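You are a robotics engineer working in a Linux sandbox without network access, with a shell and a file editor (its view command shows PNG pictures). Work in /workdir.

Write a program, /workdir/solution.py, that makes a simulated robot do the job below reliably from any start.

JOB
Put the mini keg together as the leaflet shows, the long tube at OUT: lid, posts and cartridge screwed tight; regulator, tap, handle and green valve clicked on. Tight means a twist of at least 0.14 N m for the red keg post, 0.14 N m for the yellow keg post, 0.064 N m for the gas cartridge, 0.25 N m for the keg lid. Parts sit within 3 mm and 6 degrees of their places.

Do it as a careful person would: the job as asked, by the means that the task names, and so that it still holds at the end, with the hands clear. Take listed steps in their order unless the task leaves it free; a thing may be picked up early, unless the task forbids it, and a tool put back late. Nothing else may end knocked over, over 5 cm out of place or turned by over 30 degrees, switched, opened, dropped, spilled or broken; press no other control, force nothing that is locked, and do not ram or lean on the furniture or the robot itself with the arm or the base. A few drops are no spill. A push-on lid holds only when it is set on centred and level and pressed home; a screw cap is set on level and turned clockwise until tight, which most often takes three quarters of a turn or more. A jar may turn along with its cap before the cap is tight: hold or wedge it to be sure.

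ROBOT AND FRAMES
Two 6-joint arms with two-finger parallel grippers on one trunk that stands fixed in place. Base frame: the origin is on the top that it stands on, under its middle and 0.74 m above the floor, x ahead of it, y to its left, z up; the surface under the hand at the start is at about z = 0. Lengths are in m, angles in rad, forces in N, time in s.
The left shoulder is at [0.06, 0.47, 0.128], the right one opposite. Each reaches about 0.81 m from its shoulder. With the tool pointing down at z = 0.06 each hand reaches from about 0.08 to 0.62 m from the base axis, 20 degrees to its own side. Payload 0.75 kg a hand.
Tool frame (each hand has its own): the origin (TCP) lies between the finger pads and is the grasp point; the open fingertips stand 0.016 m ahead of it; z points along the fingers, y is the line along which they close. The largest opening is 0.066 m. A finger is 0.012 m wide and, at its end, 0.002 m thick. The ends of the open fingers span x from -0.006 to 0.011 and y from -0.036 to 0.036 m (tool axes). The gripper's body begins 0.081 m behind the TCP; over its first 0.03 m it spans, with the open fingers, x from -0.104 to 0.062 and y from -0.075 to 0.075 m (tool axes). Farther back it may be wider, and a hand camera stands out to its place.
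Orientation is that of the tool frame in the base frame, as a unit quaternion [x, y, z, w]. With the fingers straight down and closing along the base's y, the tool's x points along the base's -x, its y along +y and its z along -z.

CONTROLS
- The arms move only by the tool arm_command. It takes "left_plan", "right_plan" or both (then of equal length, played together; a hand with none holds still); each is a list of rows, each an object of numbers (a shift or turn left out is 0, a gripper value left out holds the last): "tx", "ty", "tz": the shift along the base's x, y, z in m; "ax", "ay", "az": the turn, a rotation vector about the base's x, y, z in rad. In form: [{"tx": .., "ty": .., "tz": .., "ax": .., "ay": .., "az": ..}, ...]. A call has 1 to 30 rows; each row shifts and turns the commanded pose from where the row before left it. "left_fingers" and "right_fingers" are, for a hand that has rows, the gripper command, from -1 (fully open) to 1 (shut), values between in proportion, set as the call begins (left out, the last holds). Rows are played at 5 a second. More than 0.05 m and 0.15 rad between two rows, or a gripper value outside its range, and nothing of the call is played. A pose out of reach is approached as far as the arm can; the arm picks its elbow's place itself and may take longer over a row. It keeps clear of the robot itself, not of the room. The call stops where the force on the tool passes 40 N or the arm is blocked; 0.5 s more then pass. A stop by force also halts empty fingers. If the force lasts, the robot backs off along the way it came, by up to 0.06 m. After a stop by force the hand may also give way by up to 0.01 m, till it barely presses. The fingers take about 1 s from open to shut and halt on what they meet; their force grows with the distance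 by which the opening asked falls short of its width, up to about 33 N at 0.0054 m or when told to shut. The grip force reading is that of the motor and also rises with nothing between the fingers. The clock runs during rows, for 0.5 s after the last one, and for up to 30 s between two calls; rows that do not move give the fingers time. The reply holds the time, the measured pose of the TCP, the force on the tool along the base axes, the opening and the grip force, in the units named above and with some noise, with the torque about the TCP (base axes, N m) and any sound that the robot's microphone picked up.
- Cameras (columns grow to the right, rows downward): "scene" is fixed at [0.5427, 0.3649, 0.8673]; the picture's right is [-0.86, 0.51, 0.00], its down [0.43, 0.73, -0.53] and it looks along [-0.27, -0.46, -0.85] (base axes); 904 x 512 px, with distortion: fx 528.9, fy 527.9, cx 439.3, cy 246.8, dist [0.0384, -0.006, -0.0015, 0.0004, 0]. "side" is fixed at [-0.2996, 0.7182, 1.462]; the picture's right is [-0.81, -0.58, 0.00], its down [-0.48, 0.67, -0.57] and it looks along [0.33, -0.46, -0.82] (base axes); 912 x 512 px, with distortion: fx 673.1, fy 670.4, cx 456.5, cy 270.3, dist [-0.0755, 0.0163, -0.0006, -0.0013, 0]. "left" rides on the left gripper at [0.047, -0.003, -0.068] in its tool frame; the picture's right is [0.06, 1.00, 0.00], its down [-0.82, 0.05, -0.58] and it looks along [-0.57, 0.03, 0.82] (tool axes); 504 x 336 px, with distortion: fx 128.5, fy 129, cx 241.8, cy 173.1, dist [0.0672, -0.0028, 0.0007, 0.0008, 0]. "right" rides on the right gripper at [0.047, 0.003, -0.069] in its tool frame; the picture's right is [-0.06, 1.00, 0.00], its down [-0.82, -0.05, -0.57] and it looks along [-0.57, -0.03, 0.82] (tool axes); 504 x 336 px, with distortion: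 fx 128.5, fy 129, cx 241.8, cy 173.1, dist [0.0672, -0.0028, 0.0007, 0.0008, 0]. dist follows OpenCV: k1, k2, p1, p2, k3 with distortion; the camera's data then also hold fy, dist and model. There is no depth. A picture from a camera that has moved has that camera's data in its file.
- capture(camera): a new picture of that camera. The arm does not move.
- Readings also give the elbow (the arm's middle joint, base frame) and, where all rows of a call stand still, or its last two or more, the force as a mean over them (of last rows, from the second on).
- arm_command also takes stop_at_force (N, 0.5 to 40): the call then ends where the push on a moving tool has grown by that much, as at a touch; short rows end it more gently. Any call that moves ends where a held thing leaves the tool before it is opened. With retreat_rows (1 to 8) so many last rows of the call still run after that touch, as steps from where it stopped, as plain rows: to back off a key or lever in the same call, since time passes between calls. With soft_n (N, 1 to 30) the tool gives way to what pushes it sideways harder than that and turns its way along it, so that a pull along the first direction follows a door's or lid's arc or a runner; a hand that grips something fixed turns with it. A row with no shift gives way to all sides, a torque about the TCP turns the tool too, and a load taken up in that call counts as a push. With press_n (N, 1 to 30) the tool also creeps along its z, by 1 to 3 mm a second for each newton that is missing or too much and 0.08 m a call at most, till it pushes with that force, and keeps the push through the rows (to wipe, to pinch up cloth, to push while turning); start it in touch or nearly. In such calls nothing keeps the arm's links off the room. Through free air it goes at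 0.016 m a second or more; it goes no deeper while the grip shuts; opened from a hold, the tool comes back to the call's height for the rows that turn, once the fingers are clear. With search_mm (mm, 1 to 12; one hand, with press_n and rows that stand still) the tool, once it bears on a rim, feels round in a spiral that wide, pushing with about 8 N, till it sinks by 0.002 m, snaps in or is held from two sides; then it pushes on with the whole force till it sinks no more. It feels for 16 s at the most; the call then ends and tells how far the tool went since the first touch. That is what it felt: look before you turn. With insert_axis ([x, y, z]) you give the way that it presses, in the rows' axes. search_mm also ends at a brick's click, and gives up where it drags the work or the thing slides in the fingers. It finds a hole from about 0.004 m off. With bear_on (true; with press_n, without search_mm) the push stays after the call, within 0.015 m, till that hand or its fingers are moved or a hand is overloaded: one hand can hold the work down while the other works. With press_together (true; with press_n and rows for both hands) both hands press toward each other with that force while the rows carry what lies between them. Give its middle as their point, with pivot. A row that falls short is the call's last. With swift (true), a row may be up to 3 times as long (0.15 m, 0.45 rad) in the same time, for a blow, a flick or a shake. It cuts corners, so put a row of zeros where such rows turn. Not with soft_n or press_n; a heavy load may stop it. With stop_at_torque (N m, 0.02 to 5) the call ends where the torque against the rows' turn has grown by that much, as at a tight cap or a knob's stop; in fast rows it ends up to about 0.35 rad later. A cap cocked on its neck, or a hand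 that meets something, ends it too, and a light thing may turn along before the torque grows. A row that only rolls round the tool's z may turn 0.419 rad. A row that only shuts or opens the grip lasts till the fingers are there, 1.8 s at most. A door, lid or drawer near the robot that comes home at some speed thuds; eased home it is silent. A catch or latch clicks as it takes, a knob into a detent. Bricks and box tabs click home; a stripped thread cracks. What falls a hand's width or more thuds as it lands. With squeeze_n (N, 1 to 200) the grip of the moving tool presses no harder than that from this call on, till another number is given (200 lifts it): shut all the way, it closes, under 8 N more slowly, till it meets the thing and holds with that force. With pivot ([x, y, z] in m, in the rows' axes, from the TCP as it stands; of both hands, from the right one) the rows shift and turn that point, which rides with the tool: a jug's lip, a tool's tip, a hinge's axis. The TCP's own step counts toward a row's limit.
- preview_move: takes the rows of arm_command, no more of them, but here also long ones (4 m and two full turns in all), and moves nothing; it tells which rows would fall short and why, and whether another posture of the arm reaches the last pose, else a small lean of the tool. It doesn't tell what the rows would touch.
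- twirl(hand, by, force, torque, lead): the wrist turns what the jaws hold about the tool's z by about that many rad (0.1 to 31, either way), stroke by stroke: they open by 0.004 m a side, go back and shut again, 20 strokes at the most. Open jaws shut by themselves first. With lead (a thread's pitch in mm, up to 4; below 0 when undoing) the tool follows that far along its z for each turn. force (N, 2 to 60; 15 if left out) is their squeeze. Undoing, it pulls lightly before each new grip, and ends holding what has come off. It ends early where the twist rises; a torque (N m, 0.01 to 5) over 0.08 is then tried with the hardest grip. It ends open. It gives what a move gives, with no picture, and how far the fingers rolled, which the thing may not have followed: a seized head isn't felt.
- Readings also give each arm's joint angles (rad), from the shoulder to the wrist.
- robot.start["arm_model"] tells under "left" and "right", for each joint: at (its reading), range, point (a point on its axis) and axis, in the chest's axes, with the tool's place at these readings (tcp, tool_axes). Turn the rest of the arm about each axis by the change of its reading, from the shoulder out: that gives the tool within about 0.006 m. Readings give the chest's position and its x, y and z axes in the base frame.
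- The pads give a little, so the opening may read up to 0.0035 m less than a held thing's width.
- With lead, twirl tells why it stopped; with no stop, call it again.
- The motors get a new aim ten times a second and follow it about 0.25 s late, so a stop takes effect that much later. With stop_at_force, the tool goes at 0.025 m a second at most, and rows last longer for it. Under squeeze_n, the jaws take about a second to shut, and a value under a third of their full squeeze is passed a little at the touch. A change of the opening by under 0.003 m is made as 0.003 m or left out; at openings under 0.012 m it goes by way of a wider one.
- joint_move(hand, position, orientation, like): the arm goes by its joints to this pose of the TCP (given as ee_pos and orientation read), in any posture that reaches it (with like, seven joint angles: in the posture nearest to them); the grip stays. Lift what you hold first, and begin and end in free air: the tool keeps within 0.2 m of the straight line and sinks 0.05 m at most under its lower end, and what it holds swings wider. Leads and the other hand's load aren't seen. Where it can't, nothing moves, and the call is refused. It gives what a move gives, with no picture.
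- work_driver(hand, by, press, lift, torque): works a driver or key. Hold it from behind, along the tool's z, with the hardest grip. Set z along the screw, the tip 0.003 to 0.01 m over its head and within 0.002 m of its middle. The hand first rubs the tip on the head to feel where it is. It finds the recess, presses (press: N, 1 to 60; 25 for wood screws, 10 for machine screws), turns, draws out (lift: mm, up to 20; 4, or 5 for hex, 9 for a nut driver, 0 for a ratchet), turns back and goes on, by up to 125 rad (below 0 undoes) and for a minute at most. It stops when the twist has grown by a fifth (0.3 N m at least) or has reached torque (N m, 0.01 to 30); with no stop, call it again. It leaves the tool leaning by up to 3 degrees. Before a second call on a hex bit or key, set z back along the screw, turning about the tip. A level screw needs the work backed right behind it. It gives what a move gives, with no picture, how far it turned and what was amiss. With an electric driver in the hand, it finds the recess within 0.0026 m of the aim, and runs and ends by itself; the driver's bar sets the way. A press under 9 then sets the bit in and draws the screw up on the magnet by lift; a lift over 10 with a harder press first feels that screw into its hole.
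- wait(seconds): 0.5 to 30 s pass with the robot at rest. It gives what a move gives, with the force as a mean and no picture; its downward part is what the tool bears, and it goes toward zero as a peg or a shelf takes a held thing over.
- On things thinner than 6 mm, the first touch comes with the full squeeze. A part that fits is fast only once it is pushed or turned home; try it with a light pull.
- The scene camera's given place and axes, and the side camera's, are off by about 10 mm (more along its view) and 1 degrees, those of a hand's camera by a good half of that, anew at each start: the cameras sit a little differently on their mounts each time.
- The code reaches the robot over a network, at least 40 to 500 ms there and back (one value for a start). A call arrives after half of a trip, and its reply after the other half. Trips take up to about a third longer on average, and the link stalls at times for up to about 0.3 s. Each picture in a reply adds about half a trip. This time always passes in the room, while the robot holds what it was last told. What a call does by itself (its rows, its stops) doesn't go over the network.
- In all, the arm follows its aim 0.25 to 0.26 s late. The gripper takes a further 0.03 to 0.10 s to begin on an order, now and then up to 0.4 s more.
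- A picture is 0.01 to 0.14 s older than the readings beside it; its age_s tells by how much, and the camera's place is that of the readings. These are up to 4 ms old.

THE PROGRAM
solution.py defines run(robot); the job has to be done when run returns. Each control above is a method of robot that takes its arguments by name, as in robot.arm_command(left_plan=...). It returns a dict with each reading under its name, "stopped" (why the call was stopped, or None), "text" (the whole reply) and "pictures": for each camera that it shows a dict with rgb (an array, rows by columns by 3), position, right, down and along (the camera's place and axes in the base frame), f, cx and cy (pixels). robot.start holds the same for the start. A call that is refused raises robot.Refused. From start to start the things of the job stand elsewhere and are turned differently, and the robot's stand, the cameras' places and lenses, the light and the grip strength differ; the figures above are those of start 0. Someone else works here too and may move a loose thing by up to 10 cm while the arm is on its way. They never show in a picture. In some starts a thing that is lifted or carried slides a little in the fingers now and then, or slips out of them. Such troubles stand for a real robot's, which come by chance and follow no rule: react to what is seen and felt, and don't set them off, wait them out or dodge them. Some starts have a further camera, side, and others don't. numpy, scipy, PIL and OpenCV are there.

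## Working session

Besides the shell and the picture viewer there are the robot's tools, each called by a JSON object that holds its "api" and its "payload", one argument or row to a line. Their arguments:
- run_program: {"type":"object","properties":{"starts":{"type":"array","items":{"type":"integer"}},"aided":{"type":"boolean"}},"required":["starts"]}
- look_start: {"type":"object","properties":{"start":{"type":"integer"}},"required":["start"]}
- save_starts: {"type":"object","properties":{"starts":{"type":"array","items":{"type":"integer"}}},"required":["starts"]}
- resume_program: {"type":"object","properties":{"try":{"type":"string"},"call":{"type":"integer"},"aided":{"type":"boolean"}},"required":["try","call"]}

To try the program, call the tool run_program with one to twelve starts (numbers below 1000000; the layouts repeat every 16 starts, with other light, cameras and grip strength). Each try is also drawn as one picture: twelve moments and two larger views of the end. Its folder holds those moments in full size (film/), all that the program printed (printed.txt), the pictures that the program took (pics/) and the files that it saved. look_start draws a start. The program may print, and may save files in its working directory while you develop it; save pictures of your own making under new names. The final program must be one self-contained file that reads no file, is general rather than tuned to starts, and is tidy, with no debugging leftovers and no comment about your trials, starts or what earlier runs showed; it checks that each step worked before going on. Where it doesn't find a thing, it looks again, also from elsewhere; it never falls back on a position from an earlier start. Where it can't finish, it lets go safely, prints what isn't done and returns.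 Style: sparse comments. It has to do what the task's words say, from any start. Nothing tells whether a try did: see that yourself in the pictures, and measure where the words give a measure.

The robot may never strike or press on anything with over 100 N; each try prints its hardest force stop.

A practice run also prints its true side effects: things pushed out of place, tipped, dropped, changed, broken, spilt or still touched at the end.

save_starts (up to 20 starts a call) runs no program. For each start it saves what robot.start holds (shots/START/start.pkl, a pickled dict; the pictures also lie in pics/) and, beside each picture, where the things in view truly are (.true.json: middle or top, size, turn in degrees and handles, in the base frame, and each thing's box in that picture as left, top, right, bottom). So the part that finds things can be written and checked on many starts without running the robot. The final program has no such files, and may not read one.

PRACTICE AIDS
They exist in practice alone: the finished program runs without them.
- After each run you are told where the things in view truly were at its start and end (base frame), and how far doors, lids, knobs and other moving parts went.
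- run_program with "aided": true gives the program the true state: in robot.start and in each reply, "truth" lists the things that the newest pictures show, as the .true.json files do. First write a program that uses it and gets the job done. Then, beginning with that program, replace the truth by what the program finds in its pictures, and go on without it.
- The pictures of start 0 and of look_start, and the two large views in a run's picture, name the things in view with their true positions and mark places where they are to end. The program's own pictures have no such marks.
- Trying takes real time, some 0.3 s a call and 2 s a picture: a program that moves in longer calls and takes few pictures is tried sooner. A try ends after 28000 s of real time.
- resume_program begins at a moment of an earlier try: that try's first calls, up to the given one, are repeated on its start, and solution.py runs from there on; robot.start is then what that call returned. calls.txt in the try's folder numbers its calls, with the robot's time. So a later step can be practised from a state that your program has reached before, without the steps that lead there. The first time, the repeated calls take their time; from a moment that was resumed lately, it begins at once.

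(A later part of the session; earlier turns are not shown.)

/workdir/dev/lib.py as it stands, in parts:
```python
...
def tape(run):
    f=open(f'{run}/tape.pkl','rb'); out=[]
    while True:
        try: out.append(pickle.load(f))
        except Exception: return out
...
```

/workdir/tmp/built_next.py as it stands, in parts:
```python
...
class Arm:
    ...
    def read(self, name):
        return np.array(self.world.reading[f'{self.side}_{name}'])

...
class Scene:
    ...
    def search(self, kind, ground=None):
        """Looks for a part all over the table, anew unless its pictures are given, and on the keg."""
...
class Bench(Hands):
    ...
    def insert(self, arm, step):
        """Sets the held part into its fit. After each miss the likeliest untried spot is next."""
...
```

```bash
cd /workdir; cat src/70_plan.py
```

```text
# ---------------------------------------------------------------- choosing grasps

HEADINGS = np.arange(24) * 15 * DEG
LEANS = np.arange(-23, 25) * 7.5 * DEG
DEPTHS = np.array([13.5, 11., 8.]) * MM
PAD = np.array([(TIP[0] / MM + x, 0.2 + 0.097 * (16 - z), z) for z in np.arange(16, -30, -1.6)
                for x in np.linspace(min(-6, 0.36 * z - 10.3), max(6, 8.2 - 0.2 * z), 9)]) * MM
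BACK_OFF, PLAY, RELEASE = 0.028, 0.014, 0.008


class Grasps:
    """All ways to hold a kind of part, by grip, heading, lean and depth.

    The last grip takes the part by its two ends, which only serves to move it on the table."""

    def __init__(self, kind):
        grips = np.array(kind.grips + [Grip(kind.height / 2 / MM, kind.height / MM, cost=1)])
        index = grid(*(np.arange(len(a)) for a in (grips, HEADINGS, LEANS, DEPTHS)))
        self.shape = tuple(index.max(0) + 1)
        height, self.width, aside, deeper = grips[index[:, 0], :4].T * MM
        heading, self.lean, depth = HEADINGS[index[:, 1]], LEANS[index[:, 2]], DEPTHS[index[:, 3]]
        self.cost = grips[index[:, 0], 4] + 0.5 * ramp(depth, DEPTHS[-1], DEPTHS[0])
        self.depth = depth - deeper  # dev
        self.by_ends = index[:, 0] == len(kind.grips)
        self.point = np.stack([aside * np.sin(heading), -aside * np.cos(heading), height], 1)
        self.axes = turn(X, self.by_ends * np.pi / 2) @ turn(Z, heading)
        self.tool = (frame(self.axes, self.point) @ tool_frame(np.zeros(3), 0., self.lean)
                     @ shift(-TIP[0], 0, deeper - depth))
        self.fits = ~self.by_ends | (np.abs(np.sin(heading)) < 0.01) & kind.round & (0.02 < kind.height < 0.056)
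        part = Thing(kind, np.eye(4))
        for width in np.unique(self.width[self.fits]):
            own = self.fits & (self.width == width)
            tools = self.tool[own]
            gaps = part.distance(carry(tools, both_fingers(PAD, width))).reshape(len(tools), 2, -1).min(2)
            clear = (part.distance(carry(tools, BODY_BALLS[:, :3])) > BODY_BALLS[:, 3]).all(1)
            self.fits[own] = ((gaps > -0.3 * MM) & (gaps < 1.2 * MM)).all(1) & clear


@functools.lru_cache(None)
def grasps_of(kind):
    return Grasps(kind)


def posture_cost(arm, q):
    """Grows near the ends of the joints' ranges, with the arm stretched or folded and the forearm rolled."""
    q = q - arm.facing * np.eye(6)[0]
    return (3 * ramp(np.minimum(q - JOINT_LOW, JOINT_HIGH - q).min(-1), 0.25, 0) ** 2
            + 2 * ramp(q[..., 2], 1.1, 0.45) ** 2 + 3 * ramp(q[..., 2], 2.45, 2.7) ** 2 + 0.3 * np.abs(q[..., 3]))


def access_cost(arm, tools, widths, play, ways, ignore):
    """How awkward it is to work at these frames, with the fingers from widths to play wider.

    The hand also has to shift by each of the ways."""
    q = arm.solve(np.array([tools] + [frame(p=way) @ tools for way in ways]))
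    cost = np.where(arm.reaches(q).all(0), posture_cost(arm, q).max(0), np.inf)
    ignore = [*ignore, arm.world.other(arm)]
    tips = np.flatnonzero(norm(hand_balls(0)[:, :3] - TIP) < 0.02)
    for width in np.unique(widths):
        own = np.flatnonzero(np.isfinite(cost) & (widths == width))
        if len(own):
            centres, radii = arm.balls(q[:, own], min(width + play, WIDE))
            ends = np.concatenate([centres[:, :, tips], arm.balls(q[:1, own], width)[0][:, :, tips]])
            near = arm.world.room(ends, radii[tips], arm, ignore).min(0)
            far = arm.world.room(np.delete(centres, tips, 2), np.delete(radii, tips), arm, ignore).min(0)
            cost[own] += np.where((near > -MM) & (far > MM),
                                  8 * ramp(near, 2.5 * MM, -MM) ** 2 + 6 * ramp(far, 14 * MM, 0) ** 2, np.inf)
    return cost


def grounded(world, part):
    """The part's pose with the error in its height taken out, and how far it must rise to be free."""
    low = carry(part.pose, part.kind.skin)[:, 2].min()
    for thing in world.things:
        for hole in carry(thing.pose, thing.kind.holes):
            if norm(hole - part.pose[:3, 3]) < 0.008:
                return shift(z=hole[2] - low) @ part.pose, thing.middle[2] - hole[2] + 0.012
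    level = min((0, DECK * MM, LID_TOP * MM), key=lambda level: abs(level - low))
    return shift(z=(level - low) * (abs(level - low) < 0.01)) @ part.pose, 0.03 if level else 0.015


def play_at(arm, part, tools, widths, rise):
    """The costs of taking a part at these frames, and the fingers' play: less if it lies hemmed in."""
    ways = [-BACK_OFF * tools[:, :3, 2], UP * rise]
    wide = access_cost(arm, tools, widths, PLAY, ways, [part])
    if wide.min(initial=np.inf) > 3:
        narrow = access_cost(arm, tools, widths, RELEASE, ways, [part]) + 1.5
        if narrow.min(initial=np.inf) < wide.min(initial=np.inf):
            return narrow, RELEASE
    return wide, PLAY


def pick_costs(arm, part):
    grasps = grasps_of(part.kind)
    pose, rise = grounded(arm.world, part)
    tools = pose @ grasps.tool
    cost = np.full(len(tools), np.inf)
    own = grasps.fits & (tools[:, 2, 2] < -0.15) & (np.abs(tools[:, 2, 1]) < 0.55)
    cost[own] = (play_at(arm, part, tools[own], grasps.width[own], rise)[0]
                 + grasps.cost[own] + 4 * np.abs(tools[own, 2, 1]))
    for failed in arm.world.tried:
        alike = ramp((tools[:, :3, :3] * failed[:3, :3]).sum((1, 2)), 2.3, 3)
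        cost += 2 * alike * (norm(tools[:, :3, 3] - failed[:3, 3]) < 0.04)
    return cost.reshape(grasps.shape)


def place_costs(arm, kind, seat, rise, play, ignore):
    """By the hand's heading at the seat.

    Leaning a little to the camera's side shows the seat best; a level hand or a stretched arm
    misses a fine fit."""
    grasps = grasps_of(kind)
    own = ~grasps.by_ends & (np.abs(grasps.lean) < 91 * DEG)
    tools, cost = seat @ grasps.tool[own], np.full(len(own), np.inf)
    ways = [-BACK_OFF * tools[:, :3, 2], UP * rise]
    foot = carry(inverse(grasps.tool[own] @ arm.mount()), np.zeros(3))
    stretch = ramp(np.nan_to_num(arm.solve(tools)[:, 2]), 1.4, 0.7)
    cost[own] = (access_cost(arm, tools, grasps.width[own], RELEASE, ways, ignore)
                 + 1.5 * (grasps.lean[own] - 0.2) ** 2 + 8 * ramp(-foot[:, 1] / foot[:, 2], 0.7, 1.2) ** 2
                 + 6 * MM / play * stretch ** 2 + 4 * ramp(np.abs(grasps.lean[own]), 70 * DEG, 90 * DEG))
    return cost.reshape(grasps.shape)


class Plan:
    """One of a kind's grasps, for an arm; yaw is how the part will be turned at its seat."""

    def __init__(self, arm, kind, index, cost, yaw=0.):
        grasps = grasps_of(kind)
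        k = np.ravel_multi_index(index, grasps.shape)
        self.arm, self.cost, self.yaw = arm, cost, yaw
        self.tool, self.point, self.width, self.axes = grasps.tool[k], grasps.point[k], grasps.width[k], grasps.axes[k]
        self.lean, self.depth = grasps.lean[k], grasps.depth[k]  # dev
        self.opening = min(self.width + PLAY, WIDE)


def cheapest(plans):
    return min(plans, key=lambda plan: plan.cost)


def best_grasp(arm, kind, costs):
    return Plan(arm, kind, np.unravel_index(costs.argmin(), costs.shape), costs.min())


def best_transfer(arm, kind, pick, place, yaw_cost):
    steps = np.arange(len(HEADINGS))
    total = pick[:, :, None] + place[:, None] + yaw_cost[steps - steps[:, None]][..., None, None]
    grip, taken, put, lean, depth = np.unravel_index(total.argmin(), total.shape)
    return Plan(arm, kind, (grip, taken, lean, depth), total.min(), HEADINGS[put - taken])


def free_spots(world, part, count=2):
    """For each arm, roomy places on the table that it reaches with ease."""
    xs, ys = np.arange(0.14, 0.5, 0.01), np.arange(-0.5, 0.24, 0.01)
    cells = grid(xs, ys, [0.01]).reshape(len(xs), -1, 3)
    room = np.min([thing.distance(cells) for thing in world.things if thing is not part], axis=0)
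    spots = []
    for arm in world.arms:
        ease = np.minimum(room, 0.11) - 0.3 * np.abs(norm((cells - arm.shoulder)[..., :2]) - 0.38)
        spots += [cells[k] * [1, 1, 0] for k in peaks(ease, count, 8) if room[k] > 0.035]
    return spots


def on_table(kind, T):
    """The pose T moved to stand on the table at the origin."""
    return shift(*-carry(T, kind.middle)[:2], -carry(T, kind.skin)[:, 2].min()) @ T


def table_poses(world, part, lying):
    """Free places to stand a part on, and to lay it in the way of one pose."""
    kind = part.kind
    rests = [np.eye(4)] if lying[2, 2] > 0.95 else [on_table(kind, lying), np.eye(4)][:1 + int(kind.stands)]
    return [frame(p=spot) @ spin(yaw) @ rest for spot in free_spots(world, part) for rest in rests
            for yaw in ([0] if kind.round and rest[2, 2] > 0.95 else HEADINGS[::3])]


def way_round(world, part, picks, places, yaw_cost):
    """Total cost, grasp and new pose for first moving a part to where it is better taken from."""
    start, kind, ways = part.pose, part.kind, [(np.inf, None, None)]
    for part.pose in table_poses(world, part, kind.rests[0] if start[2, 2] < -0.7 else start):
        again = {arm: pick_costs(arm, part) for arm in world.arms}
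        first = cheapest(best_grasp(arm, kind, picks[arm] + again[arm]) for arm in again)
        second = cheapest(best_transfer(arm, kind, again[arm], places[arm], yaw_cost) for arm in again)
        ways.append((first.cost + min(second.cost, 40), first, part.pose))
    part.pose = start
    return min(ways, key=lambda way: way[0])


def best_stroke(arm, part, height, width):
    """A grasp for screwing a part in, at the start of the longest arc that the hand can turn."""
    best = Plan(arm, part.kind, (0, 0, 0, 0), np.inf)
    best.width, best.opening, best.point = width, min(width + PLAY, WIDE), UP * height
    for lean in span(25, 5) * DEG:
        tools = tool_frame(best.point, HEADINGS, lean) @ shift(z=-DEPTHS[1])
        costs = np.tile(access_cost(arm, part.pose @ tools, np.full(len(tools), width), PLAY,
                                    [UP * 0.012, UP * -0.003], [part]), 2)
        for last, count in itertools.product(range(len(tools)), range(3, len(tools))):
            cost = costs[last:last + count].max() + 30 / count + 8 * abs(lean)
            if cost < best.cost:
                best.cost, best.arc = cost, HEADINGS[count - 1]
                best.lean = lean  # dev
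                best.tool = tools[(last + count - 1) % len(tools)]
    return best
```

```bash
cd /workdir; grep -n "WORK_LOW *," src/*.py | head -3; cat src/55_parts.py; ls runs/073_start121/film
```

```text
src/50_find.py:3:WORK_LOW, WORK_HIGH = np.array([0.04, -0.58]), np.array([0.63, 0.335])
src/65_scene.py:21:        pictures = survey(world, self.keg, world.arms, WORK_LOW, WORK_HIGH, 10)
src/65_scene.py:25:        ground = Ground(pictures, WORK_LOW, WORK_HIGH, keg=self.keg)
# ---------------------------------------------------------------- telling the parts apart

CELL = 0.0025
VIEW_SLACK = (0.4 * MM, 0.003)


def likeness(colour, picture, uv):
    """How well pixels fit a material, from 0 to 1. A mirror shows the wood, but darker."""
    if colour == 'rough':
        return 0.65 * sample(picture.roughness(), uv)
    if colour == 'glint':
        return 1.4 * likeness('steel', picture, uv)
    light, red, yellow = np.moveaxis(sample(picture.tint(), uv), -1, 0)
    warm, hue = red + yellow, red - 0.6 * yellow
    limits = {
        'steel': [(warm, -0.12, -0.35), (np.abs(hue), 0.25, 0.12), (light, -1.1, -0.6)],
        'wood': [(np.abs(warm), 0.4, 0.25), (np.abs(hue), 0.12, 0.06), (light, -0.2, 0)],
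        'light': [(light, -0.3, 0.4)],
        'black': [(light, -0.3, -0.8), (warm, 0.05, -0.2)],
        'mirror': [(light, 0, -0.3), (np.abs(hue), 0.15, 0.08)],
        'green': [(hue, -0.15, -0.4), (red, -0.15, -0.35)],
        'yellow': [(hue, -0.08, -0.25), (red, -0.45, -0.3)],
        'gold': [(hue, -0.03, -0.15), (red, -0.4, -0.25)],
        'blue': [(warm, -0.9, -1.3)],
        'red': [(hue, 0.25, 0.45)],
        'orange': [(red, 0.08, 0.22), (hue, 0.02, 0.08), (hue, 0.55, 0.4)],
        'brown': [(hue, 0.03, 0.08), (hue, 0.35, 0.25), (light, 0.1, -0.2)]}
    return np.prod([ramp(*limit) for limit in limits[colour]], axis=0)


def colour_at(colour, T):
    """Up on the keg, steel parts only stand out by their pattern. Lying, a mirror has a bright back."""
    if colour in ('steel', 'mirror') and T[2, 3] > 0.1:
        return 'rough'
    return 'glint' if colour == 'mirror' and abs(T[2, 2]) < 0.5 else colour


def blockers_of(things):
    return [(thing.kind.bodies, thing.pose) for thing in things if thing.kind.bodies]


def best_views(pictures, point, blockers, count):
    """The nearest pictures that show a point and its surroundings."""
    around = point + ring(0.012, 5)
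    showing = [p for p in pictures if p.shows(p.project(around)).sum() > 3]
    showing.sort(key=lambda p: norm(p.eye - point))
    return list(itertools.islice((p for p in showing if hidden(p.eye, around, blockers).sum() < 2), count))


class Ground:
    """A patch of a level surface, and the pictures' views of it past the keg."""

    def __init__(self, pictures, low, high, level=0., keg=None):
        self.xs, self.ys = (np.arange(a, b, CELL) for a, b in zip(low, high))
        self.pictures, self.level, self.masks = pictures, level, []
        for picture in pictures:
            mask = picture.free.copy()
            if keg:
                uv = picture.project(carry(keg.pose, KEG.bodies[0].corners(24)))
                cv2.fillConvexPoly(mask, cv2.convexHull(uv.round().astype(np.int32)), 0)
            self.masks.append(cv2.erode(mask, np.ones((3, 3), np.uint8), borderValue=0))

    def chart(self, height, colour):
        """The mean over the pictures of the likeness to a colour, at a height above each cell."""
        cells = grid(self.xs, self.ys, [self.level + height]).reshape(len(self.xs), -1, 3)
        total = weights = 0.
        for picture, mask in zip(self.pictures, self.masks):
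            uv = picture.project(cells.astype(np.float32))
            weight = sample(mask, uv, cv2.INTER_NEAREST) / (norm(cells - picture.eye) / 0.3) ** 3
            if colour == 'rough':
                weight = weight * ramp(unit(picture.eye - cells)[..., 2], 0.6, 0.85)
            total, weights = total + weight * likeness(colour, picture, uv), weights + weight
        return total / (weights + 0.15)

    def covers(self, point):
        return self.xs[0] < point[0] < self.xs[-1] and self.ys[0] < point[1] < self.ys[-1]

    def places(self, score, count, apart):
        return [np.array([self.xs[i], self.ys[j], self.level])
                for i, j in peaks(score, count, int(apart / CELL)) if score[i, j] > 0.08]


def colour_score(kind, poses, pictures, blockers, seated=False):
    """For a stack of poses: how well the part's colours show on it, and not around it."""
    sums = np.zeros((4, len(poses)))
    for picture in pictures:
        for colour, points, normals in kind.coats:
            colour = colour if seated else colour_at(colour, poses[0])
            P, N = carry(poses, points), normals @ np.swapaxes(poses[:, :3, :3], 1, 2)
            ray = unit(P - picture.eye)
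            facing = np.maximum(-(ray * N).sum(-1), 0) / (4 if colour == 'mirror' else 1)
            seen = ~hidden(picture.eye, P[len(P) // 2], blockers + picture.hands) / norm(picture.eye - P)
            side = N - ray * (N * ray).sum(-1, keepdims=True)
            contour = (norm(side) > 0.9) * (colour != 'mirror')
            around = P + unit(side) * 0.005, contour, 1.8 if colour == 'glint' else 0.6
            for k, (where, weight, worth) in enumerate(((P, facing, 1), around)):
                uv = picture.project(where)
                weight = weight * seen * picture.shows(uv)
                sums[2 * k] += worth * (weight * likeness(colour, picture, uv)).sum(1)
                sums[2 * k + 1] += weight.sum(1)
    return sums[0] / (sums[1] + 1) - sums[2] / (sums[3] + 1)


def levelled(kind, T):
    """The pose T, tilted into the nearest of the ways in which the part rests."""
    up, ups = T[2, :3], np.array([UP] + [rest[2, :3] for rest in kind.rests])
    if kind.round:
        ups[:, :2] = norm(ups[:, :2])[:, None] * unit(up[:2] + 1e-9)
    return T @ frame(bend(ups[(ups @ up).argmax()], up), kind.middle) @ frame(p=-kind.middle)


def fit_resting(kind, T, pictures, blockers, reaches=(3, 2, 1.5), start=None, tilt=0.004):
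    doubt = np.array([0.006, 0.006, 0.003, tilt, tilt, 0.2])
    return Fit(pictures, edges_of(kind, blockers), T, kind.middle, doubt, reaches, slack=VIEW_SLACK, start=start)


def merit(kind, fit, pictures, blockers, seated=False):
    return np.sqrt(max(colour_score(kind, fit.pose[None], pictures, blockers, seated)[0], 0) * fit.score)


def refit(part, pictures, blockers, seated=False):
    """Sets a part's pose from close pictures; it may be some millimetres off.

    Returns the merit and how well the edges fit."""
    kind, T = part.kind, levelled(part.kind, part.pose)
    moves = frame(p=grid(*[span(6, 1.2)] * 3) * MM)
    fits = [fit_resting(kind, T, pictures, blockers, (4, 3, 2, 1.5))]
    fits += [fit_resting(kind, T, pictures, blockers, (2, 1.5, 1.5), start)
             for start in likeliest(pictures, edges_of(kind, blockers), T, moves)]
    fits.append(fit_resting(kind, part.pose, pictures, blockers, (4, 3, 3, 2, 1.5), tilt=0.25))
    merits = [merit(kind, fit, pictures, blockers, seated) for fit in fits]
    merits[-1] -= 0.1
    best = fits[np.argmax(merits)]
    part.pose = best.pose
    return max(merits), best.score


class Guess(Thing):
    """A part's likeliest pose near a place, for one way of resting."""

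    def __init__(self, kind, rest, place, pictures, blockers, odds=1.):
        upright = kind.round and abs(rest[2, 2]) > 0.95
        reach = 0.004 if kind.round else 0.01
        count = 1 if upright else 96 if kind is LONG_TUBE else 24
        x, y, yaw = grid(span(reach, reach / 2), span(reach, reach / 2), np.arange(count) * 2 * np.pi / count).T
        poses = frame(p=place) @ shift(x, y) @ spin(yaw) @ rest
        views = best_views(pictures, place + UP * carry(rest, kind.skin)[:, 2].max(), blockers, 4)
        self.kind, self.pose, self.score = kind, poses[0], 0.
        if not views:
            return
        colours = colour_score(kind, poses, views[:3], blockers)
        starts = [colours.argmax(), (colours - (np.cos(yaw - yaw[colours.argmax()]) > 0)).argmax()]
        for k in starts[:1 if upright else 2] if colours.max() > 0.15 else ():
            start = poses[k]
            if place[2] > 0.1:
                moves = frame(p=grid(span(6, 1.2), span(6, 1.2), [0]) * MM)
                start = likeliest(views, edges_of(kind, blockers), start, moves, 1)[0]
            fit = fit_resting(kind, start, views, blockers, tilt=0.004 if upright else 0.03)
            score = merit(kind, fit, views, blockers) * (1 - 0.25 / len(views) ** 2) * odds
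            if score > self.score:
                self.pose, self.score = fit.pose, score


def guesses_for(kind, ground, known, count):
    blockers = blockers_of(known)
    holes = [hole for thing in known if kind in thing.kind.holds for hole in carry(thing.pose, thing.kind.holes)]
    found = [Guess(kind, np.eye(4), hole, ground.pictures, blockers) for hole in holes if ground.covers(hole)]
    charts, cells = {}, grid(ground.xs, ground.ys, [ground.level + 0.008]).reshape(len(ground.xs), -1, 3)
    free = np.min([thing.distance(cells) for thing in known], axis=0) > 0
    for rest, odds in zip(kind.rests, kind.odds):
        coats = [(colour_at(colour, shift(z=ground.level) @ rest), points) for colour, points, _ in kind.coats]
        colour, points = max((coat for coat in coats if coat[0] != 'mirror'), key=lambda coat: len(coat[1]))
        P = carry(rest, np.vstack([points for _, points in coats]) if colour == 'rough' else points)
        centre, height = P[:, :2].mean(0), round(np.percentile(P[:, 2], 75) / 0.004) * 0.004
        if (height, colour) not in charts:
            charts[height, colour] = ground.chart(height, colour)
        chart, r = charts[height, colour], norm(P[:, :2] - centre) / CELL
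        if kind in SLENDER and abs(rest[2, 2]) < 0.5:
            centre, score = np.zeros(2), streaks(chart, kind.height / CELL)
        else:
            inner, outer = (r.min(), r.max()) if kind is GASKET else (0, np.percentile(r, 70))
            score = disc_mean(chart, inner, outer) - disc_mean(chart, r.max() + 1, r.max() + 4)
        found += [Guess(kind, shift(*-centre) @ rest, place, ground.pictures, blockers, odds)
                  for place in ground.places(score * free, count + 2 * (colour in ('steel', 'rough', 'glint')), 0.015)]
    return found


def overlap(a, b, gap=2 * MM):
    """Whether two things would lie in each other."""
    core = carry(a.pose, np.linspace(0.15, 0.85, 5)[:, None] * 2 * a.kind.middle)
    return a.kind is not GASKET and b.distance(core).min() < gap


def find_parts(kinds, ground, known, least=0.3):
    """The best fitting parts, as many of each kind as kinds holds, each in a place of its own."""
    wanted, found = list(kinds), []
    guesses = sum((guesses_for(kind, ground, known, 3 + kinds.count(kind)) for kind in dict.fromkeys(kinds)), [])
    for guess in sorted(guesses, key=lambda guess: -guess.score):
        others = found + [thing for thing in known if not len(thing.kind.holes)]
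        if guess.score > least and guess.kind in wanted and not any(
                overlap(guess, other) or other in found and overlap(other, guess) for other in others):
            wanted.remove(guess.kind)
            found.append(guess)
    return found


def fit_flat(kind, T, pictures, blockers, reaches=(4, 3, 2)):
    doubt = np.array([0.01, 0.01, 0.002, 0.002, 0.002, 0.1])
    return Fit(pictures, edges_of(kind, blockers), T, kind.middle, doubt, reaches, slack=VIEW_SLACK)


def find_block(kind, ground, known):
    """A wooden block, by its top, which is lighter than the table."""
    light = 0.7 * ground.chart(kind.middle[2], 'light')
    wood = ground.chart(kind.middle[2], 'wood')
    slopes, cells = np.clip(np.gradient(light), -0.05, 0.05), grid(span(36, 1), span(36, 1), [0]) * CELL
    yaws, scores = np.arange(0, 180, 3) * DEG, []
    for yaw in yaws:
        top = ramp((np.abs(cells @ turn(Z, yaw)) - kind.solids[0].half)[:, :2].max(1), CELL, -CELL).reshape(73, 73)
        edges = np.gradient(top)
        score = sum(cv2.filter2D(slope, -1, edge) for slope, edge in zip(slopes, edges)) / np.hypot(*edges).sum()
        scores.append(20 * score * cv2.filter2D(wood, -1, top / top.sum()))
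    blockers, fits = blockers_of(known), []
    for i, j in peaks(np.max(scores, axis=0), 5, 8):
        T = shift(ground.xs[i], ground.ys[j]) @ spin(yaws[np.argmax([score[i, j] for score in scores])])
        views = best_views(ground.pictures, carry(T, kind.middle), blockers, 4)
        if views and all(thing.distance(T[:3, 3] + UP * 0.005) > 0.015 for thing in known):
            for fit in (fit_flat(kind, T @ spin(yaw), views, blockers) for yaw in (0, np.pi)):
                fits.append((fit.score + max(score[i, j] for score in scores), fit.pose))
    score, pose = max(fits, key=lambda fit: fit[0], default=(0, None))
    note('block', kind.name, sorted([round(f[0], 2) for f in fits])[::-1])
    return [Thing(kind, pose)] if score > 0.6 else []


def find_other_kit(pictures):
    ground = Ground(pictures, (0.3, 0.2), (0.7, 0.6))
    blue = disc_mean(ground.chart(0.006, 'blue'), 0, 3)
    pair = np.roll(blue, 8, 0) + np.roll(blue, -8, 0) - blue
    return [Thing(OTHER_KIT, frame(p=place)) for place in ground.places(pair - 0.15, 1, 0)]


def find_leaflet(pictures, keg):
    x, y, yaw = grid(np.arange(0.38, 0.64, 0.008), np.arange(-0.26, 0.1, 0.012), span(12, 4) * DEG).T
    poses = shift(x, y) @ spin(yaw)
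    face = np.vstack([grid([0], span(200, 50), [12]), grid([0], [-198, 198], [60, 120])]) * MM
    beside = np.vstack([grid([-12], span(200, 50), [0]), grid([-5], [-235, 235], [0, 10])]) * MM
    score = 0.
    for picture in pictures:
        for points, sign in ((carry(LEAN, face), 1), (beside, -1)):
            uv = picture.project(carry(poses, points))
            white = likeness('steel', picture, uv)
            score = score + sign * ((white - 0.5) * picture.shows(uv)).sum(1)
    T = poses[score.argmax()]
    return fit_flat(LEAFLET, T, pictures, blockers_of([keg]), (8, 5, 3, 2))
00_0s.png
01_60s.png
02_132s.png
03_245s.png
04_393s.png
05_612s.png
06_939s.png
07_1168s.png
08_1441s.png
09_1785s.png
10_2326s.png
11_2744s.png
```

View /workdir/runs/073_start121/film.png

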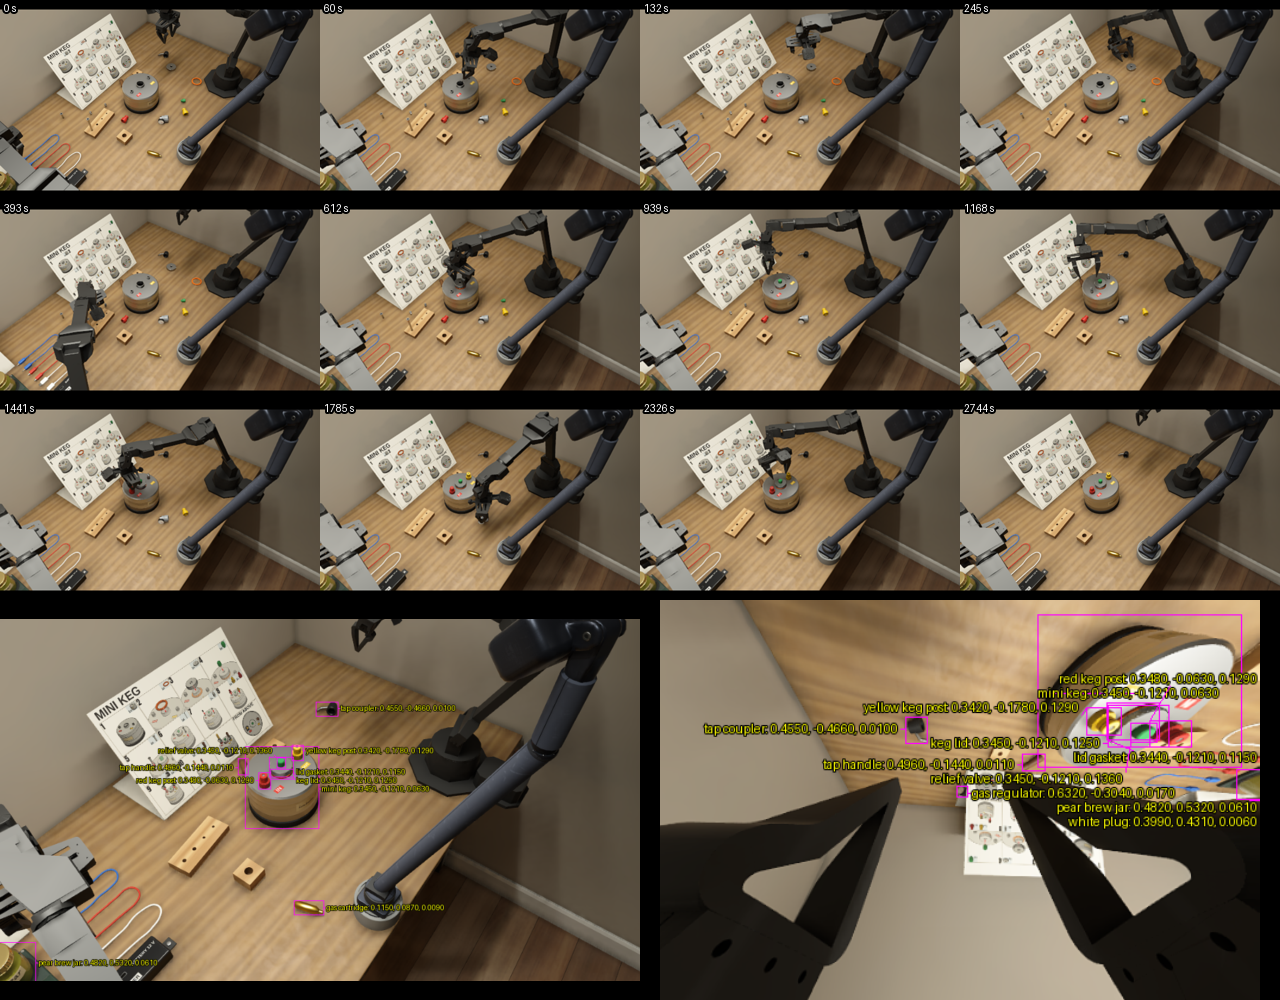

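```bash
cd /workdir; cat dev/drops.py; timeout 500 python dev/drops.py 2>&1 | cut -c1-200 | tail -40
```

```text
"""drops steel parts on the deck and saves views of them"""
from wrap import *
import lib
def drop(B,k,angle,tilt):
    step=STEPS[k]; part=max(B.loose(step.kind),key=lambda p:p.middle[1]); part.seat=step.seat
    arm=B.take(part,step)
    spot=B.keg.pose@spin(angle*DEG)@shift(.052,0,.114+.006); T=frame((B.keg.pose@part.seat)[:3,:3],spot[:3,3])@inverse(arm.grip)
    way=B.keg.pose[:3,:3]@turn(Z,angle*DEG)@[1,0,0]
    opts=[nudged(T,np.r_[0,0,0,way*tilt*DEG*s],spot[:3,3]) for s in(1,-1,0)]
    T=next(t for t in opts if arm.reaches(arm.solve(t)) and arm.room(arm.solve(t))>0.001)
    arm.travel(arm.solve(arm.within_reach(shift(z=.03)@T)),2); arm.slide(T,step=.005,rest=2)
    B.let_go(arm); B.world.things.remove(part); park(arm)
    B.world.things.append(obstacle('tmp',drum(86,0,150,B.keg.pose))); tmp=B.world.things[-1]
    P=close_views(B.world,B.keg.middle+UP*.01); t=truth_of(step.kind,B.keg.middle); say_truth(step.kind,B.keg.middle)
    B.world.things.remove(tmp)
    if t and t['centre'][2]>.1:
        case('deck',B=B,pictures=P,kind=step.kind,place=B.keg.middle+UP*.01)
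        place=np.array(t['centre'])+[.006,-.005,0]
        P=close_views(B.world,place); case('deck',B=B,pictures=P,kind=step.kind,place=place)
@guarded
def run(robot):
    os.system('cp -r /workdir/src src')
    B=Bench(World(robot))
    for step in STEPS[:3]: B.complete(step)
    n=start_no()
    for k,angle,tilt in ((5,40+n%4*90+n%2*10,30),(3,(95 if n%4>1 else 275),12),(9,(275 if n%4>1 else 95),35))[:2+n%2]:
        try: drop(B,k,angle,tilt)
        except (Trouble,StopIteration) as e: note('FAILED',repr(e)); clear_away(B.world,B)
    clear_away(B.world,B); save(B,3); os.rename('state3.pkl','dropped.pkl')
def lay(B,k,j):
    step=STEPS[k]; part=max(B.loose(step.kind),key=lambda p:p.middle[1]); part.seat=step.seat
    arm=B.take(part,step); kind=step.kind
    spots=sorted(free_spots(B.world,part,3),key=lambda s:norm(s-arm.shoulder)); opts=[]
    for spot in spots:
        for yaw in HEADINGS[::3]:
            for az in HEADINGS[::3]:
                T=frame(p=spot)@spin(yaw)@on_table(kind,frame(turn(Y,35*DEG))@spin(az)); opts.append(shift(z=.003)@T@inverse(arm.grip))
    opts=np.array(opts); c=access_cost(arm,opts,np.full(len(opts),arm.plan.width),PLAY,[UP*.025],[part])+B.world.dice.uniform(0,1.5,len(opts)); T=opts[c.argmin()]
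    arm.travel(arm.solve(shift(z=.03)@T),2); arm.slide(T,step=.005,rest=2)
    B.let_go(arm); B.world.things.remove(part)
    P=close_views(B.world,part.middle*[1,1,0]+UP*.005); case('table',B=B,pictures=P,kind=kind,place=part.middle*[1,1,0]+UP*.005); say_truth(kind,part.middle)
def table(path):
    @guarded
    def run(robot):
        S=resumed(robot,glob.glob('/workdir/runs/'+path)[0]); B=S['B']
        for j,k in enumerate((3,4,5)):
            try: lay(B,k,j)
            except Trouble as e: note('FAILED',repr(e)); clear_away(B.world,B)
        P=survey(B.world,B.keg,B.world.arms,WORK_LOW,WORK_HIGH,10); case('survey',B=B,pictures=P)
        save(B,3)
    return run
```

```bash
cd /workdir; cat src/30_kinds.py; grep -h "====" runs/06[0-9]*/log.txt runs/07*/log.txt | grep -v "cost inf" | awk '{k=$3" "$4; if($4=="left"||$4=="right")k=$3; for(i=1;i<=NF;i++) if($i=="depth") d=$(i+1); c[k" "d]++} END{for(x in c) print x, c[x]}' | sort | tr '\n' ';'
```

```text
# ---------------------------------------------------------------- the things of the job

class Solid:
    """A box, or a cylinder along its z, that the arms keep clear of."""

    bore = -1.

    def __init__(self, place, half, round=False):
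        self.place, self.half, self.round = place, np.array(half), round

    def distance(self, points, T=np.eye(4)):
        P = np.abs(carry(inverse(T @ self.place), points))
        a, b, c = (P[..., k] - self.half[k] for k in range(3))
        if self.round:
            radius = np.hypot(P[..., 0], P[..., 1])
            a, b = radius - self.half[0], self.bore - radius
        outside = np.sqrt(sum(np.maximum(d, 0) ** 2 for d in (a, b, c)))
        return outside + np.minimum(np.maximum(np.maximum(a, b), c), 0)


def drum(radius, z0, z1, place=np.eye(4)):
    half = np.array([radius, radius, (z1 - z0) / 2]) * MM
    return Solid(place @ shift(z=(z0 + z1) / 2 * MM), half, round=True)


def box(low, high, place=np.eye(4)):
    low, high = np.array(low) * MM, np.array(high) * MM
    return Solid(place @ frame(p=(low + high) / 2), (high - low) / 2)


def rod(start, end, radius, colour, soft=()):
    length = norm(np.subtract(end, start))
    return Lathe([(0, 0), (radius, 0), (radius, length), (0, length)], colour,
                 frame(bend(UP, np.subtract(end, start)), np.array(start) * MM), soft)


def filling(body):
    """Cylinders that fill the outside of a turned body."""
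    return [drum(max(a[0], b[0]), a[1], b[1], body.place)
            for a, b in zip(body.v / MM, body.v[1:] / MM) if b[1] > a[1]]


class Kind:
    """The shape of a thing: bodies give its edges, solids its bulk."""

    def __init__(self, name, bodies, solids, middle=(0, 0, 0), rests=(np.eye(4),)):
        self.name, self.bodies, self.solids, self.rests = name, bodies, solids, rests
        self.middle, self.holes, self.holds = np.array(middle) * MM, np.zeros((0, 3)), ()


# A place to hold a part, in mm: aside shifts the hand along its y, deeper along its z.
Grip = collections.namedtuple('Grip', 'height width aside deeper cost', defaults=(0, 0, 0))


class Part(Kind):
    """A part, upright on z = 0 as it is to sit; lies: (tilt, roll in degrees, likelihood) of its rests."""

    def __init__(self, name, bodies, lies, grips, squeeze=200.):
        self.grips, self.squeeze, self.odds = grips, squeeze, [odds for _, _, odds in lies]
        self.skin = np.vstack([body.corners() for body in bodies])
        self.height, self.foot = self.skin[:, 2].max(), norm(self.skin[self.skin[:, 2] < MM]).max()
        turns = [turn(Y, tilt * DEG) @ turn(Z, roll * DEG) for tilt, roll, _ in lies]
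        axis_middle = UP * self.height / 2
        rests = [frame(R, -(R @ axis_middle) * [1, 1, 0] - UP * (self.skin @ R[2]).min()) for R in turns]
        super().__init__(name, bodies, sum(map(filling, bodies), []), axis_middle / MM, rests)
        step = np.sqrt(self.height * np.ptp(self.skin[:, 0])) / 4.5
        self.coats = [(body.colour, *body.surface(step / (1 + (body.colour == 'steel'))))
                      for body in bodies]
        self.round = all(np.array_equal(body.place, np.eye(4)) for body in bodies)
        self.stands = self.height < 4 * self.foot


class Thing:
    taken_from = None

    def __init__(self, kind, pose):
        self.kind, self.pose = kind, pose

    @property
    def middle(self):
        return carry(self.pose, self.kind.middle)

    def distance(self, points):
        return np.min([s.distance(points, self.pose) for s in self.kind.solids], axis=0)


def obstacle(name, *solids):
    return Thing(Kind(name, [], solids), np.eye(4))


def tube(name, length, shaft_grip):
    """A tube swings when it is held by its flange, unless the fingers reach well down its shaft."""
    profile = [(0, 0), (3.8, 0), (3.8, length - 2), (7, length - 2), (7, length), (3, length), (3, length - 1)]
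    bodies = [Lathe(profile[:3], 'mirror', soft=(2,)), Lathe(profile[2:], 'steel', soft=(0, 4))]
    grips = [Grip(shaft_grip, 7.6), Grip(length - 1, 12, deeper=11, cost=length / 60), Grip(length - 1, 14, cost=4)]
    return Part(name, bodies, [(0, 0, 1), (90 - 183 / length, 0, 0.8)], grips)


def post(name, colour):
    profile = [(0, 13), (8.2, 13), (8.2, 0), (12.9, 0), (12.9, 14.2), (8.7, 14.2), (8.7, 32.8), (3, 32.8),
               (3, 20)]
    return Part(name, [Lathe(profile, colour, soft=(1, 8))], [(90, 0, 1), (0, 0, 1), (180, 0, 0.8)],
                [Grip(9, 25.8), Grip(25, 17.4)])


def coupler(colour):
    return Lathe([(0, 17), (9.4, 17), (9.4, 0), (15, 0), (15, 17.5), (12.5, 17.5), (12.5, 31), (0, 31)],
                 colour, soft=(1,))


def block(name, x, y, z, holes, floor, holds):
    rims = [Lines(ring(r, 8, z) + [along, 0, 0]) for along, r in holes]
    kind = Kind(name, [Block(x, y, z), *rims], [box((-x / 2, -y / 2, 0), (x / 2, y / 2, z))], (0, 0, z))
    kind.holes, kind.holds = np.array([(along, 0, floor) for along, _ in holes]) * MM, holds
    return kind


DECK, PORT_X, PORT_TOP, NECK_TOP, LID_TOP = 114., 58., 124., 126., 132.
LABEL = np.array([47.5, -34., DECK])
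PORT = [(7, DECK), (7, PORT_TOP), (4.7, PORT_TOP), (4.7, 90)]
KEG = Kind('keg', [
    Lathe([(0, 0), (87.6, 0), (87.6, 12), (86, 12), (86, 109.6), (82.2, DECK), (18.2, DECK),
           (18.2, NECK_TOP), (16.2, NECK_TOP), (16.2, 60)], soft=(2, 3, 9)),
    *(Lathe(PORT, place=shift(side * PORT_X * MM), soft=(3,)) for side in (-1, 1)),
    *(rectangle(*LABEL * [side, 1, 1], 12.2, 7) for side in (-1, 1))],
    [drum(88, 0, 14), drum(86, 0, DECK), drum(18, 0, NECK_TOP),
     *(drum(7, 0, PORT_TOP, shift(side * PORT_X * MM)) for side in (-1, 1))], (0, 0, DECK))
KEG_BULK = Lathe([(0, 0), (90, 0), (90, DECK), (0, DECK)])

LEAN = frame(turn(Y, 30 * DEG))
LEAFLET = Kind('leaflet', [Sheet(carry(LEAN, np.array([(0, -210, 310), (0, -210, 0), (0, 210, 0), (0, 210, 310)])))],
               [box((0, -212, 0), (120, 212, 315), LEAN)])

# Another job's battery, leads, jar and leaflet, from between the plugs of its blue lead.
OTHER_KIT = Kind('other kit', [], [
    box((-260, -110, 0), (-194, 8, 39)), box((-240, -132, 0), (-214, 30, 9)), box((-183, -170, 0), (29, 30, 9)),
    box((-260, 45, 0), (300, 300, 140)), box((10, 25, 0), (300, 300, 300))])

GASKET = Part('gasket', [Lathe([(20.2, 0), (27, 0), (27, 6), (20.2, 6), (20.2, 0)], 'orange', soft=(4,))],
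              [(0, 0, 1)], [Grip(4.5, 7.6, 23.2), Grip(4.5, 7.6, -23.2)], 15.)
GASKET.solids[0].bore = 20.2 * MM
LID = Part('lid', [Lathe([(19.5, 0), (26.8, 0), (26.8, 14)], 'mirror', soft=(2,)),
                   Lathe([(26.8, 14), (5, 14), (5, 8)], 'steel', soft=(2,))],
           [(0, 0, 1)], [Grip(9, 53.6)])
VALVE = Part('green valve', [Lathe([(0, 0), (4.6, 0), (4.6, 6), (8.7, 6), (8.7, 20.8), (7.5, 22), (0, 22)],
                                   'green', soft=(4, 5))],
             [(90, 0, 1), (0, 0, 0.8), (180, 0, 0.8)], [Grip(16, 17.4)])
TUBES = SHORT_TUBE, LONG_TUBE = tube('short tube', 36, 25), tube('long tube', 106, 84)
POPPET = Part('poppet', [Lathe([(0, 0), (2.5, 0), (2.5, 7.2), (5, 7.2), (5, 19)], 'mirror', soft=(2, 4)),
                         Lathe([(5, 19), (5, 21.8), (2.6, 23.2), (2.6, 26), (0, 26)], 'steel', soft=(0, 2))],
              [(0, 0, 1), (90, 0, 0.8)], [Grip(17, 10)])
SLENDER = (*TUBES, POPPET)
RED_POST, YELLOW_POST = post('red post', 'red'), post('yellow post', 'yellow')
REGULATOR = Part('regulator', [
    coupler('steel'), Lathe([(9.6, 31), (9.6, 40), (4.8, 40), (4.8, 32), (0, 32)], 'steel', soft=(3,)),
    rod((0, -12, 34), (0, -22, 34), 13.2, 'black')], [(98.5, -7, 1), (98.5, 187, 1), (0, 0, 0.9)],
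    [Grip(11, 30), Grip(26, 25), Grip(27, 34.5, -4.75), Grip(27, 34.5, 4.75)])
TAP = Part('tap', [
    coupler('black'), rod((0, 0, 31), (0, 0, 41), 2.8, 'steel', (1,)),
    rod((0, -12, 24.5), (0, -36, 24.5), 4, 'steel', (1, 2)), rod((0, -36, 24.5), (0, -46.5, 11.5), 4, 'steel', (1,))],
    [(98, 14, 1), (98, 166, 1), (0, 0, 0.9)], [Grip(11, 30), Grip(26, 25)])
HANDLE = Part('handle', [Lathe([(0, 9), (4, 9), (4, 0), (9.6, 0), (9.6, 10), (12, 44), (9, 50), (0, 50)],
                               'brown', soft=(1,))], [(87, 0, 1), (0, 0, 0.9)], [Grip(40, 23.6)])
CARTRIDGE = Part('cartridge', [Lathe([(0, 0), (4, 0), (4, 8), (8.9, 18.3), (8.9, 56), (4.8, 64), (0, 64)],
                                     'gold', soft=(2, 3, 4))], [(90, 0, 1)], [Grip(36, 17.8), Grip(50, 17.8)])
BLOCKS = [block('tube block', 150, 60, 22, [(-54, 4.5), (-18, 4.5), (18, 3.2), (54, 3.2)], 4, TUBES),
          block('cartridge block', 50, 50, 30, [(0, 9.5)], 4, (CARTRIDGE,)),
          block('valve block', 44, 44, 16, [(0, 5)], 10, (VALVE,))]
TUBE_BLOCK, CARTRIDGE_BLOCK, VALVE_BLOCK = BLOCKS  # dev
PARTS = [GASKET, LID, VALVE, SHORT_TUBE, LONG_TUBE, POPPET, POPPET, RED_POST, YELLOW_POST, REGULATOR, TAP,
         HANDLE, CARTRIDGE]
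cartridge 11.00 5;cartridge 13.50 17;cartridge 8.00 9;gasket 13.50 33;green valve 13.50 44;green valve 8.00 1;handle 11.00 21;handle 13.50 7;handle 8.00 7;lid 11.00 34;long tube 11.00 6;long tube 13.50 21;long tube 8.00 13;poppet 11.00 43;poppet 13.50 13;poppet 8.00 15;red post 11.00 4;red post 13.50 12;red post 8.00 23;regulator 11.00 31;regulator 13.50 15;regulator 8.00 12;short tube -3.00 25;short tube 13.50 1;short tube 2.50 9;tap 11.00 5;tap 13.50 5;tap 8.00 21;yellow post 11.00 2;yellow post 13.50 11;yellow post 8.00 24;
```

```bash
cd /workdir; cat > tmp/slips.py <<'E'
import sys; sys.path.insert(0,'/workdir/dev')
from lib import *
import re
for run in sorted(glob.glob('/workdir/runs/0[4-9]*')):
    if not os.path.exists(run+'/log.txt'): continue
    L=open(run+'/log.txt').read().splitlines()
    ev=[i for i,l in enumerate(L) if 'left the tool' in l]
    if not ev: continue
    try: T=tape(run)
    except Exception as e: T=None
    for i in ev:
        n=int(L[i].split()[0]); part=[l for l in L[:i] if '====' in l][-1]
        nxt=[l for l in L[i:i+14] if ' look ' in l or 'SEARCH' in l or ' sits ' in l][:3]
        info=''
        if T:
            c=[x for x in T if 'left the tool' in str(x[2].get('stopped'))]
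            for name,k,r in c:
                side='left' if 'left_plan' in k else 'right'
                rows=np.array([[x[c] for c in('tx','ty','tz')] for x in k[side+'_plan']])
                m=int(re.search(r'row (\d+)',r['stopped']).group(1))
                if f'row {m} ' in L[i]: info=f"p {np.round(np.array(r[side+'_ee_pos'])*1e3)} row {m}/{len(rows)} v {np.round(rows[max(m-3,0):m].mean(0)*5e3)}"
        print(os.path.basename(run),n,part[10:70],'|',info); 
        for l in nxt: print('        ',l[:150])
E
timeout 550 python tmp/slips.py 2>&1 | cut -c1-220
```

```text
041_start57 1114 handle right cost 0.99 lean 45.00 depth 11.00 at [0.0 0.0 40 | p [ 456. -347.   84.] row 4/24 v [-9. 81. 69.]
         1125 look handle [439.5 -331.2 10.0] 0.67 [445.2 -377.4 13.9] 0.05 err [3, 6, 3] tilt 86
         1131 look handle [445.2 -377.4 13.9] 0.68 [445.2 -377.4 14.2] 0.05 err [3, 6, 3] tilt 86
041_start58 241 lid right cost 0.29 lean 7.50 depth 11.00 at [-0.0 0.0 9.0]  | p [ 396. -275.  145.] row 5/18 v [ -5.  -6. 126.]
          252 look lid [393.8 -275.5 10.0] 0.72 [399.7 -279.7 8.4] 1.00 err [2, 0, 1] tilt 0
047_start61 923 tap right cost 1.77 lean 60.00 depth 8.00 at [0.0 -0.0 11.0] | p [ 522. -378.  114.] row 5/30 v [-11.  12.  42.]
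          934 look tap [517.7 -383.2 10.0] NOTHING
          934 SEARCH tap
          977 look tap [513.4 -310.2 16.2] 0.47 [513.0 -309.5 16.5] -0.14 err [-17, -10, 7] tilt 98
048_start65 819 regulator right cost 6.28 lean 52.50 depth 13.50 at [0.0 -4. | p [ 135. -174.   45.] row 6/7 v [ 0. -0. 10.]
          832 look regulator [147.4 -167.5 10.0] 0.54 [140.2 -155.6 13.7] -0.15 err [3, 4, 0] tilt 99
048_start69 200 gasket right cost 2.19 lean 0.00 depth 13.50 at [0.0 -23.2 4 | p [272. -75. 149.] row 7/7 v [ 0. -0. -2.]
          216 sits gasket 0.61 0.19 3 [0.4 0.1 0.4 -3.8 -4.6 -0.0]
050_start73 1454 handle right cost inf lean -172.50 depth 13.50 at [0.0 -0.0  | p [ 489. -244.   70.] row 11/30 v [ -5. -54.   9.]
         1465 look handle [484.5 -252.2 10.0] 0.42 [481.2 -208.1 12.3] 0.05 err [-4, 8, -8] tilt 119
         1471 look handle [481.2 -208.1 12.3] 0.46 [492.5 -211.9 13.8] 0.05 err [7, 4, -6] tilt 119
052_start77 221 lid right cost 0.29 lean 7.50 depth 11.00 at [-0.0 0.0 9.0]  | p [ 280. -202.  186.] row 10/18 v [ 54. 120.  17.]
          232 look lid [279.9 -208.8 10.0] 0.73 [254.3 -251.0 6.9] 1.00 err [-3, -2, 0] tilt 0
          238 look lid [254.3 -251.0 6.9] 0.67 [255.4 -251.2 6.7] 1.00 err [-2, -2, 0] tilt 0
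052_start77 474 regulator left cost 0.67 lean 30.00 depth 11.00 at [-0.0 -4. | p [312. 156. 137.] row 6/30 v [ 11. -33.  -2.]
063_start87 356 green valve left cost 11.11 lean 52.50 depth 13.50 at [0.0 0 | p [ 441. -478.   64.] row 11/14 v [ -22.    1. -132.]
          367 look green valve [445.7 -474.9 10.0] 0.70 0.54 [456.2 -476.4 12.7] -0.00 err [5, 3, 4] tilt 90
064_start101 2061 handle right cost 13.69 lean -90.00 depth 8.00 at [0.0 -0.0  | p [428. -97.  47.] row 6/7 v [-0. -0. 10.]
         2074 look handle [446.8 -95.0 10.0] 0.68 0.53 [444.5 -98.2 13.0] 0.05 err [3, 1, 2] tilt 86
066_start100 881 regulator right cost inf lean -172.50 depth 13.50 at [0.0 -0 | p [429. 142.  72.] row 7/13 v [-142.   14.  -42.]
          892 look regulator [431.6 126.2 10.0] 0.52 0.44 [426.1 112.3 17.0] -0.15 err [-3, 3, 3] tilt 99
066_start102 1012 regulator right cost 22.10 lean -75.00 depth 13.50 at [-0.0  | p [ 181. -104.  199.] row 6/30 v [ -7. -20. 143.]
         1023 look regulator [192.7 -114.6 10.0] NOTHING
         1023 SEARCH regulator
         1067 look regulator [271.9 -213.8 15.2] 0.48 0.40 [271.4 -213.8 15.9] -0.15 err [-6, -2, 2] tilt 99
066_start107 239 lid right cost 0.29 lean 15.00 depth 11.00 at [-0.0 0.0 9.0] | p [ 318. -223.  185.] row 7/19 v [-11. -11.  83.]
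          250 look lid [316.7 -220.8 10.0] 0.73 0.53 [322.2 -217.3 8.1] 1.00 err [2, 3, 1] tilt 0
073_start121 936 regulator right cost 21.31 lean 82.50 depth 13.50 at [-0.0 - | p [ 399. -359.   95.] row 30/30 v [   4.    2. -127.]
          947 look regulator [398.1 -349.7 10.0] NOTHING
          947 SEARCH regulator
          988 look regulator [296.2 312.5 15.3] NOTHING
073_start134 769 yellow post right cost 4.85 lean -67.50 depth 13.50 at [0.0  | p [ 373. -134.  235.] row 5/30 v [  8.  42. 109.]
          783 sits yellow post -0.10 0.19 3 [-0.1 -0.3 -0.1 5.0 -1.7 -0.0]
          789 look yellow post [358.6 -129.8 124.0] NOTHING
          789 SEARCH yellow post
```

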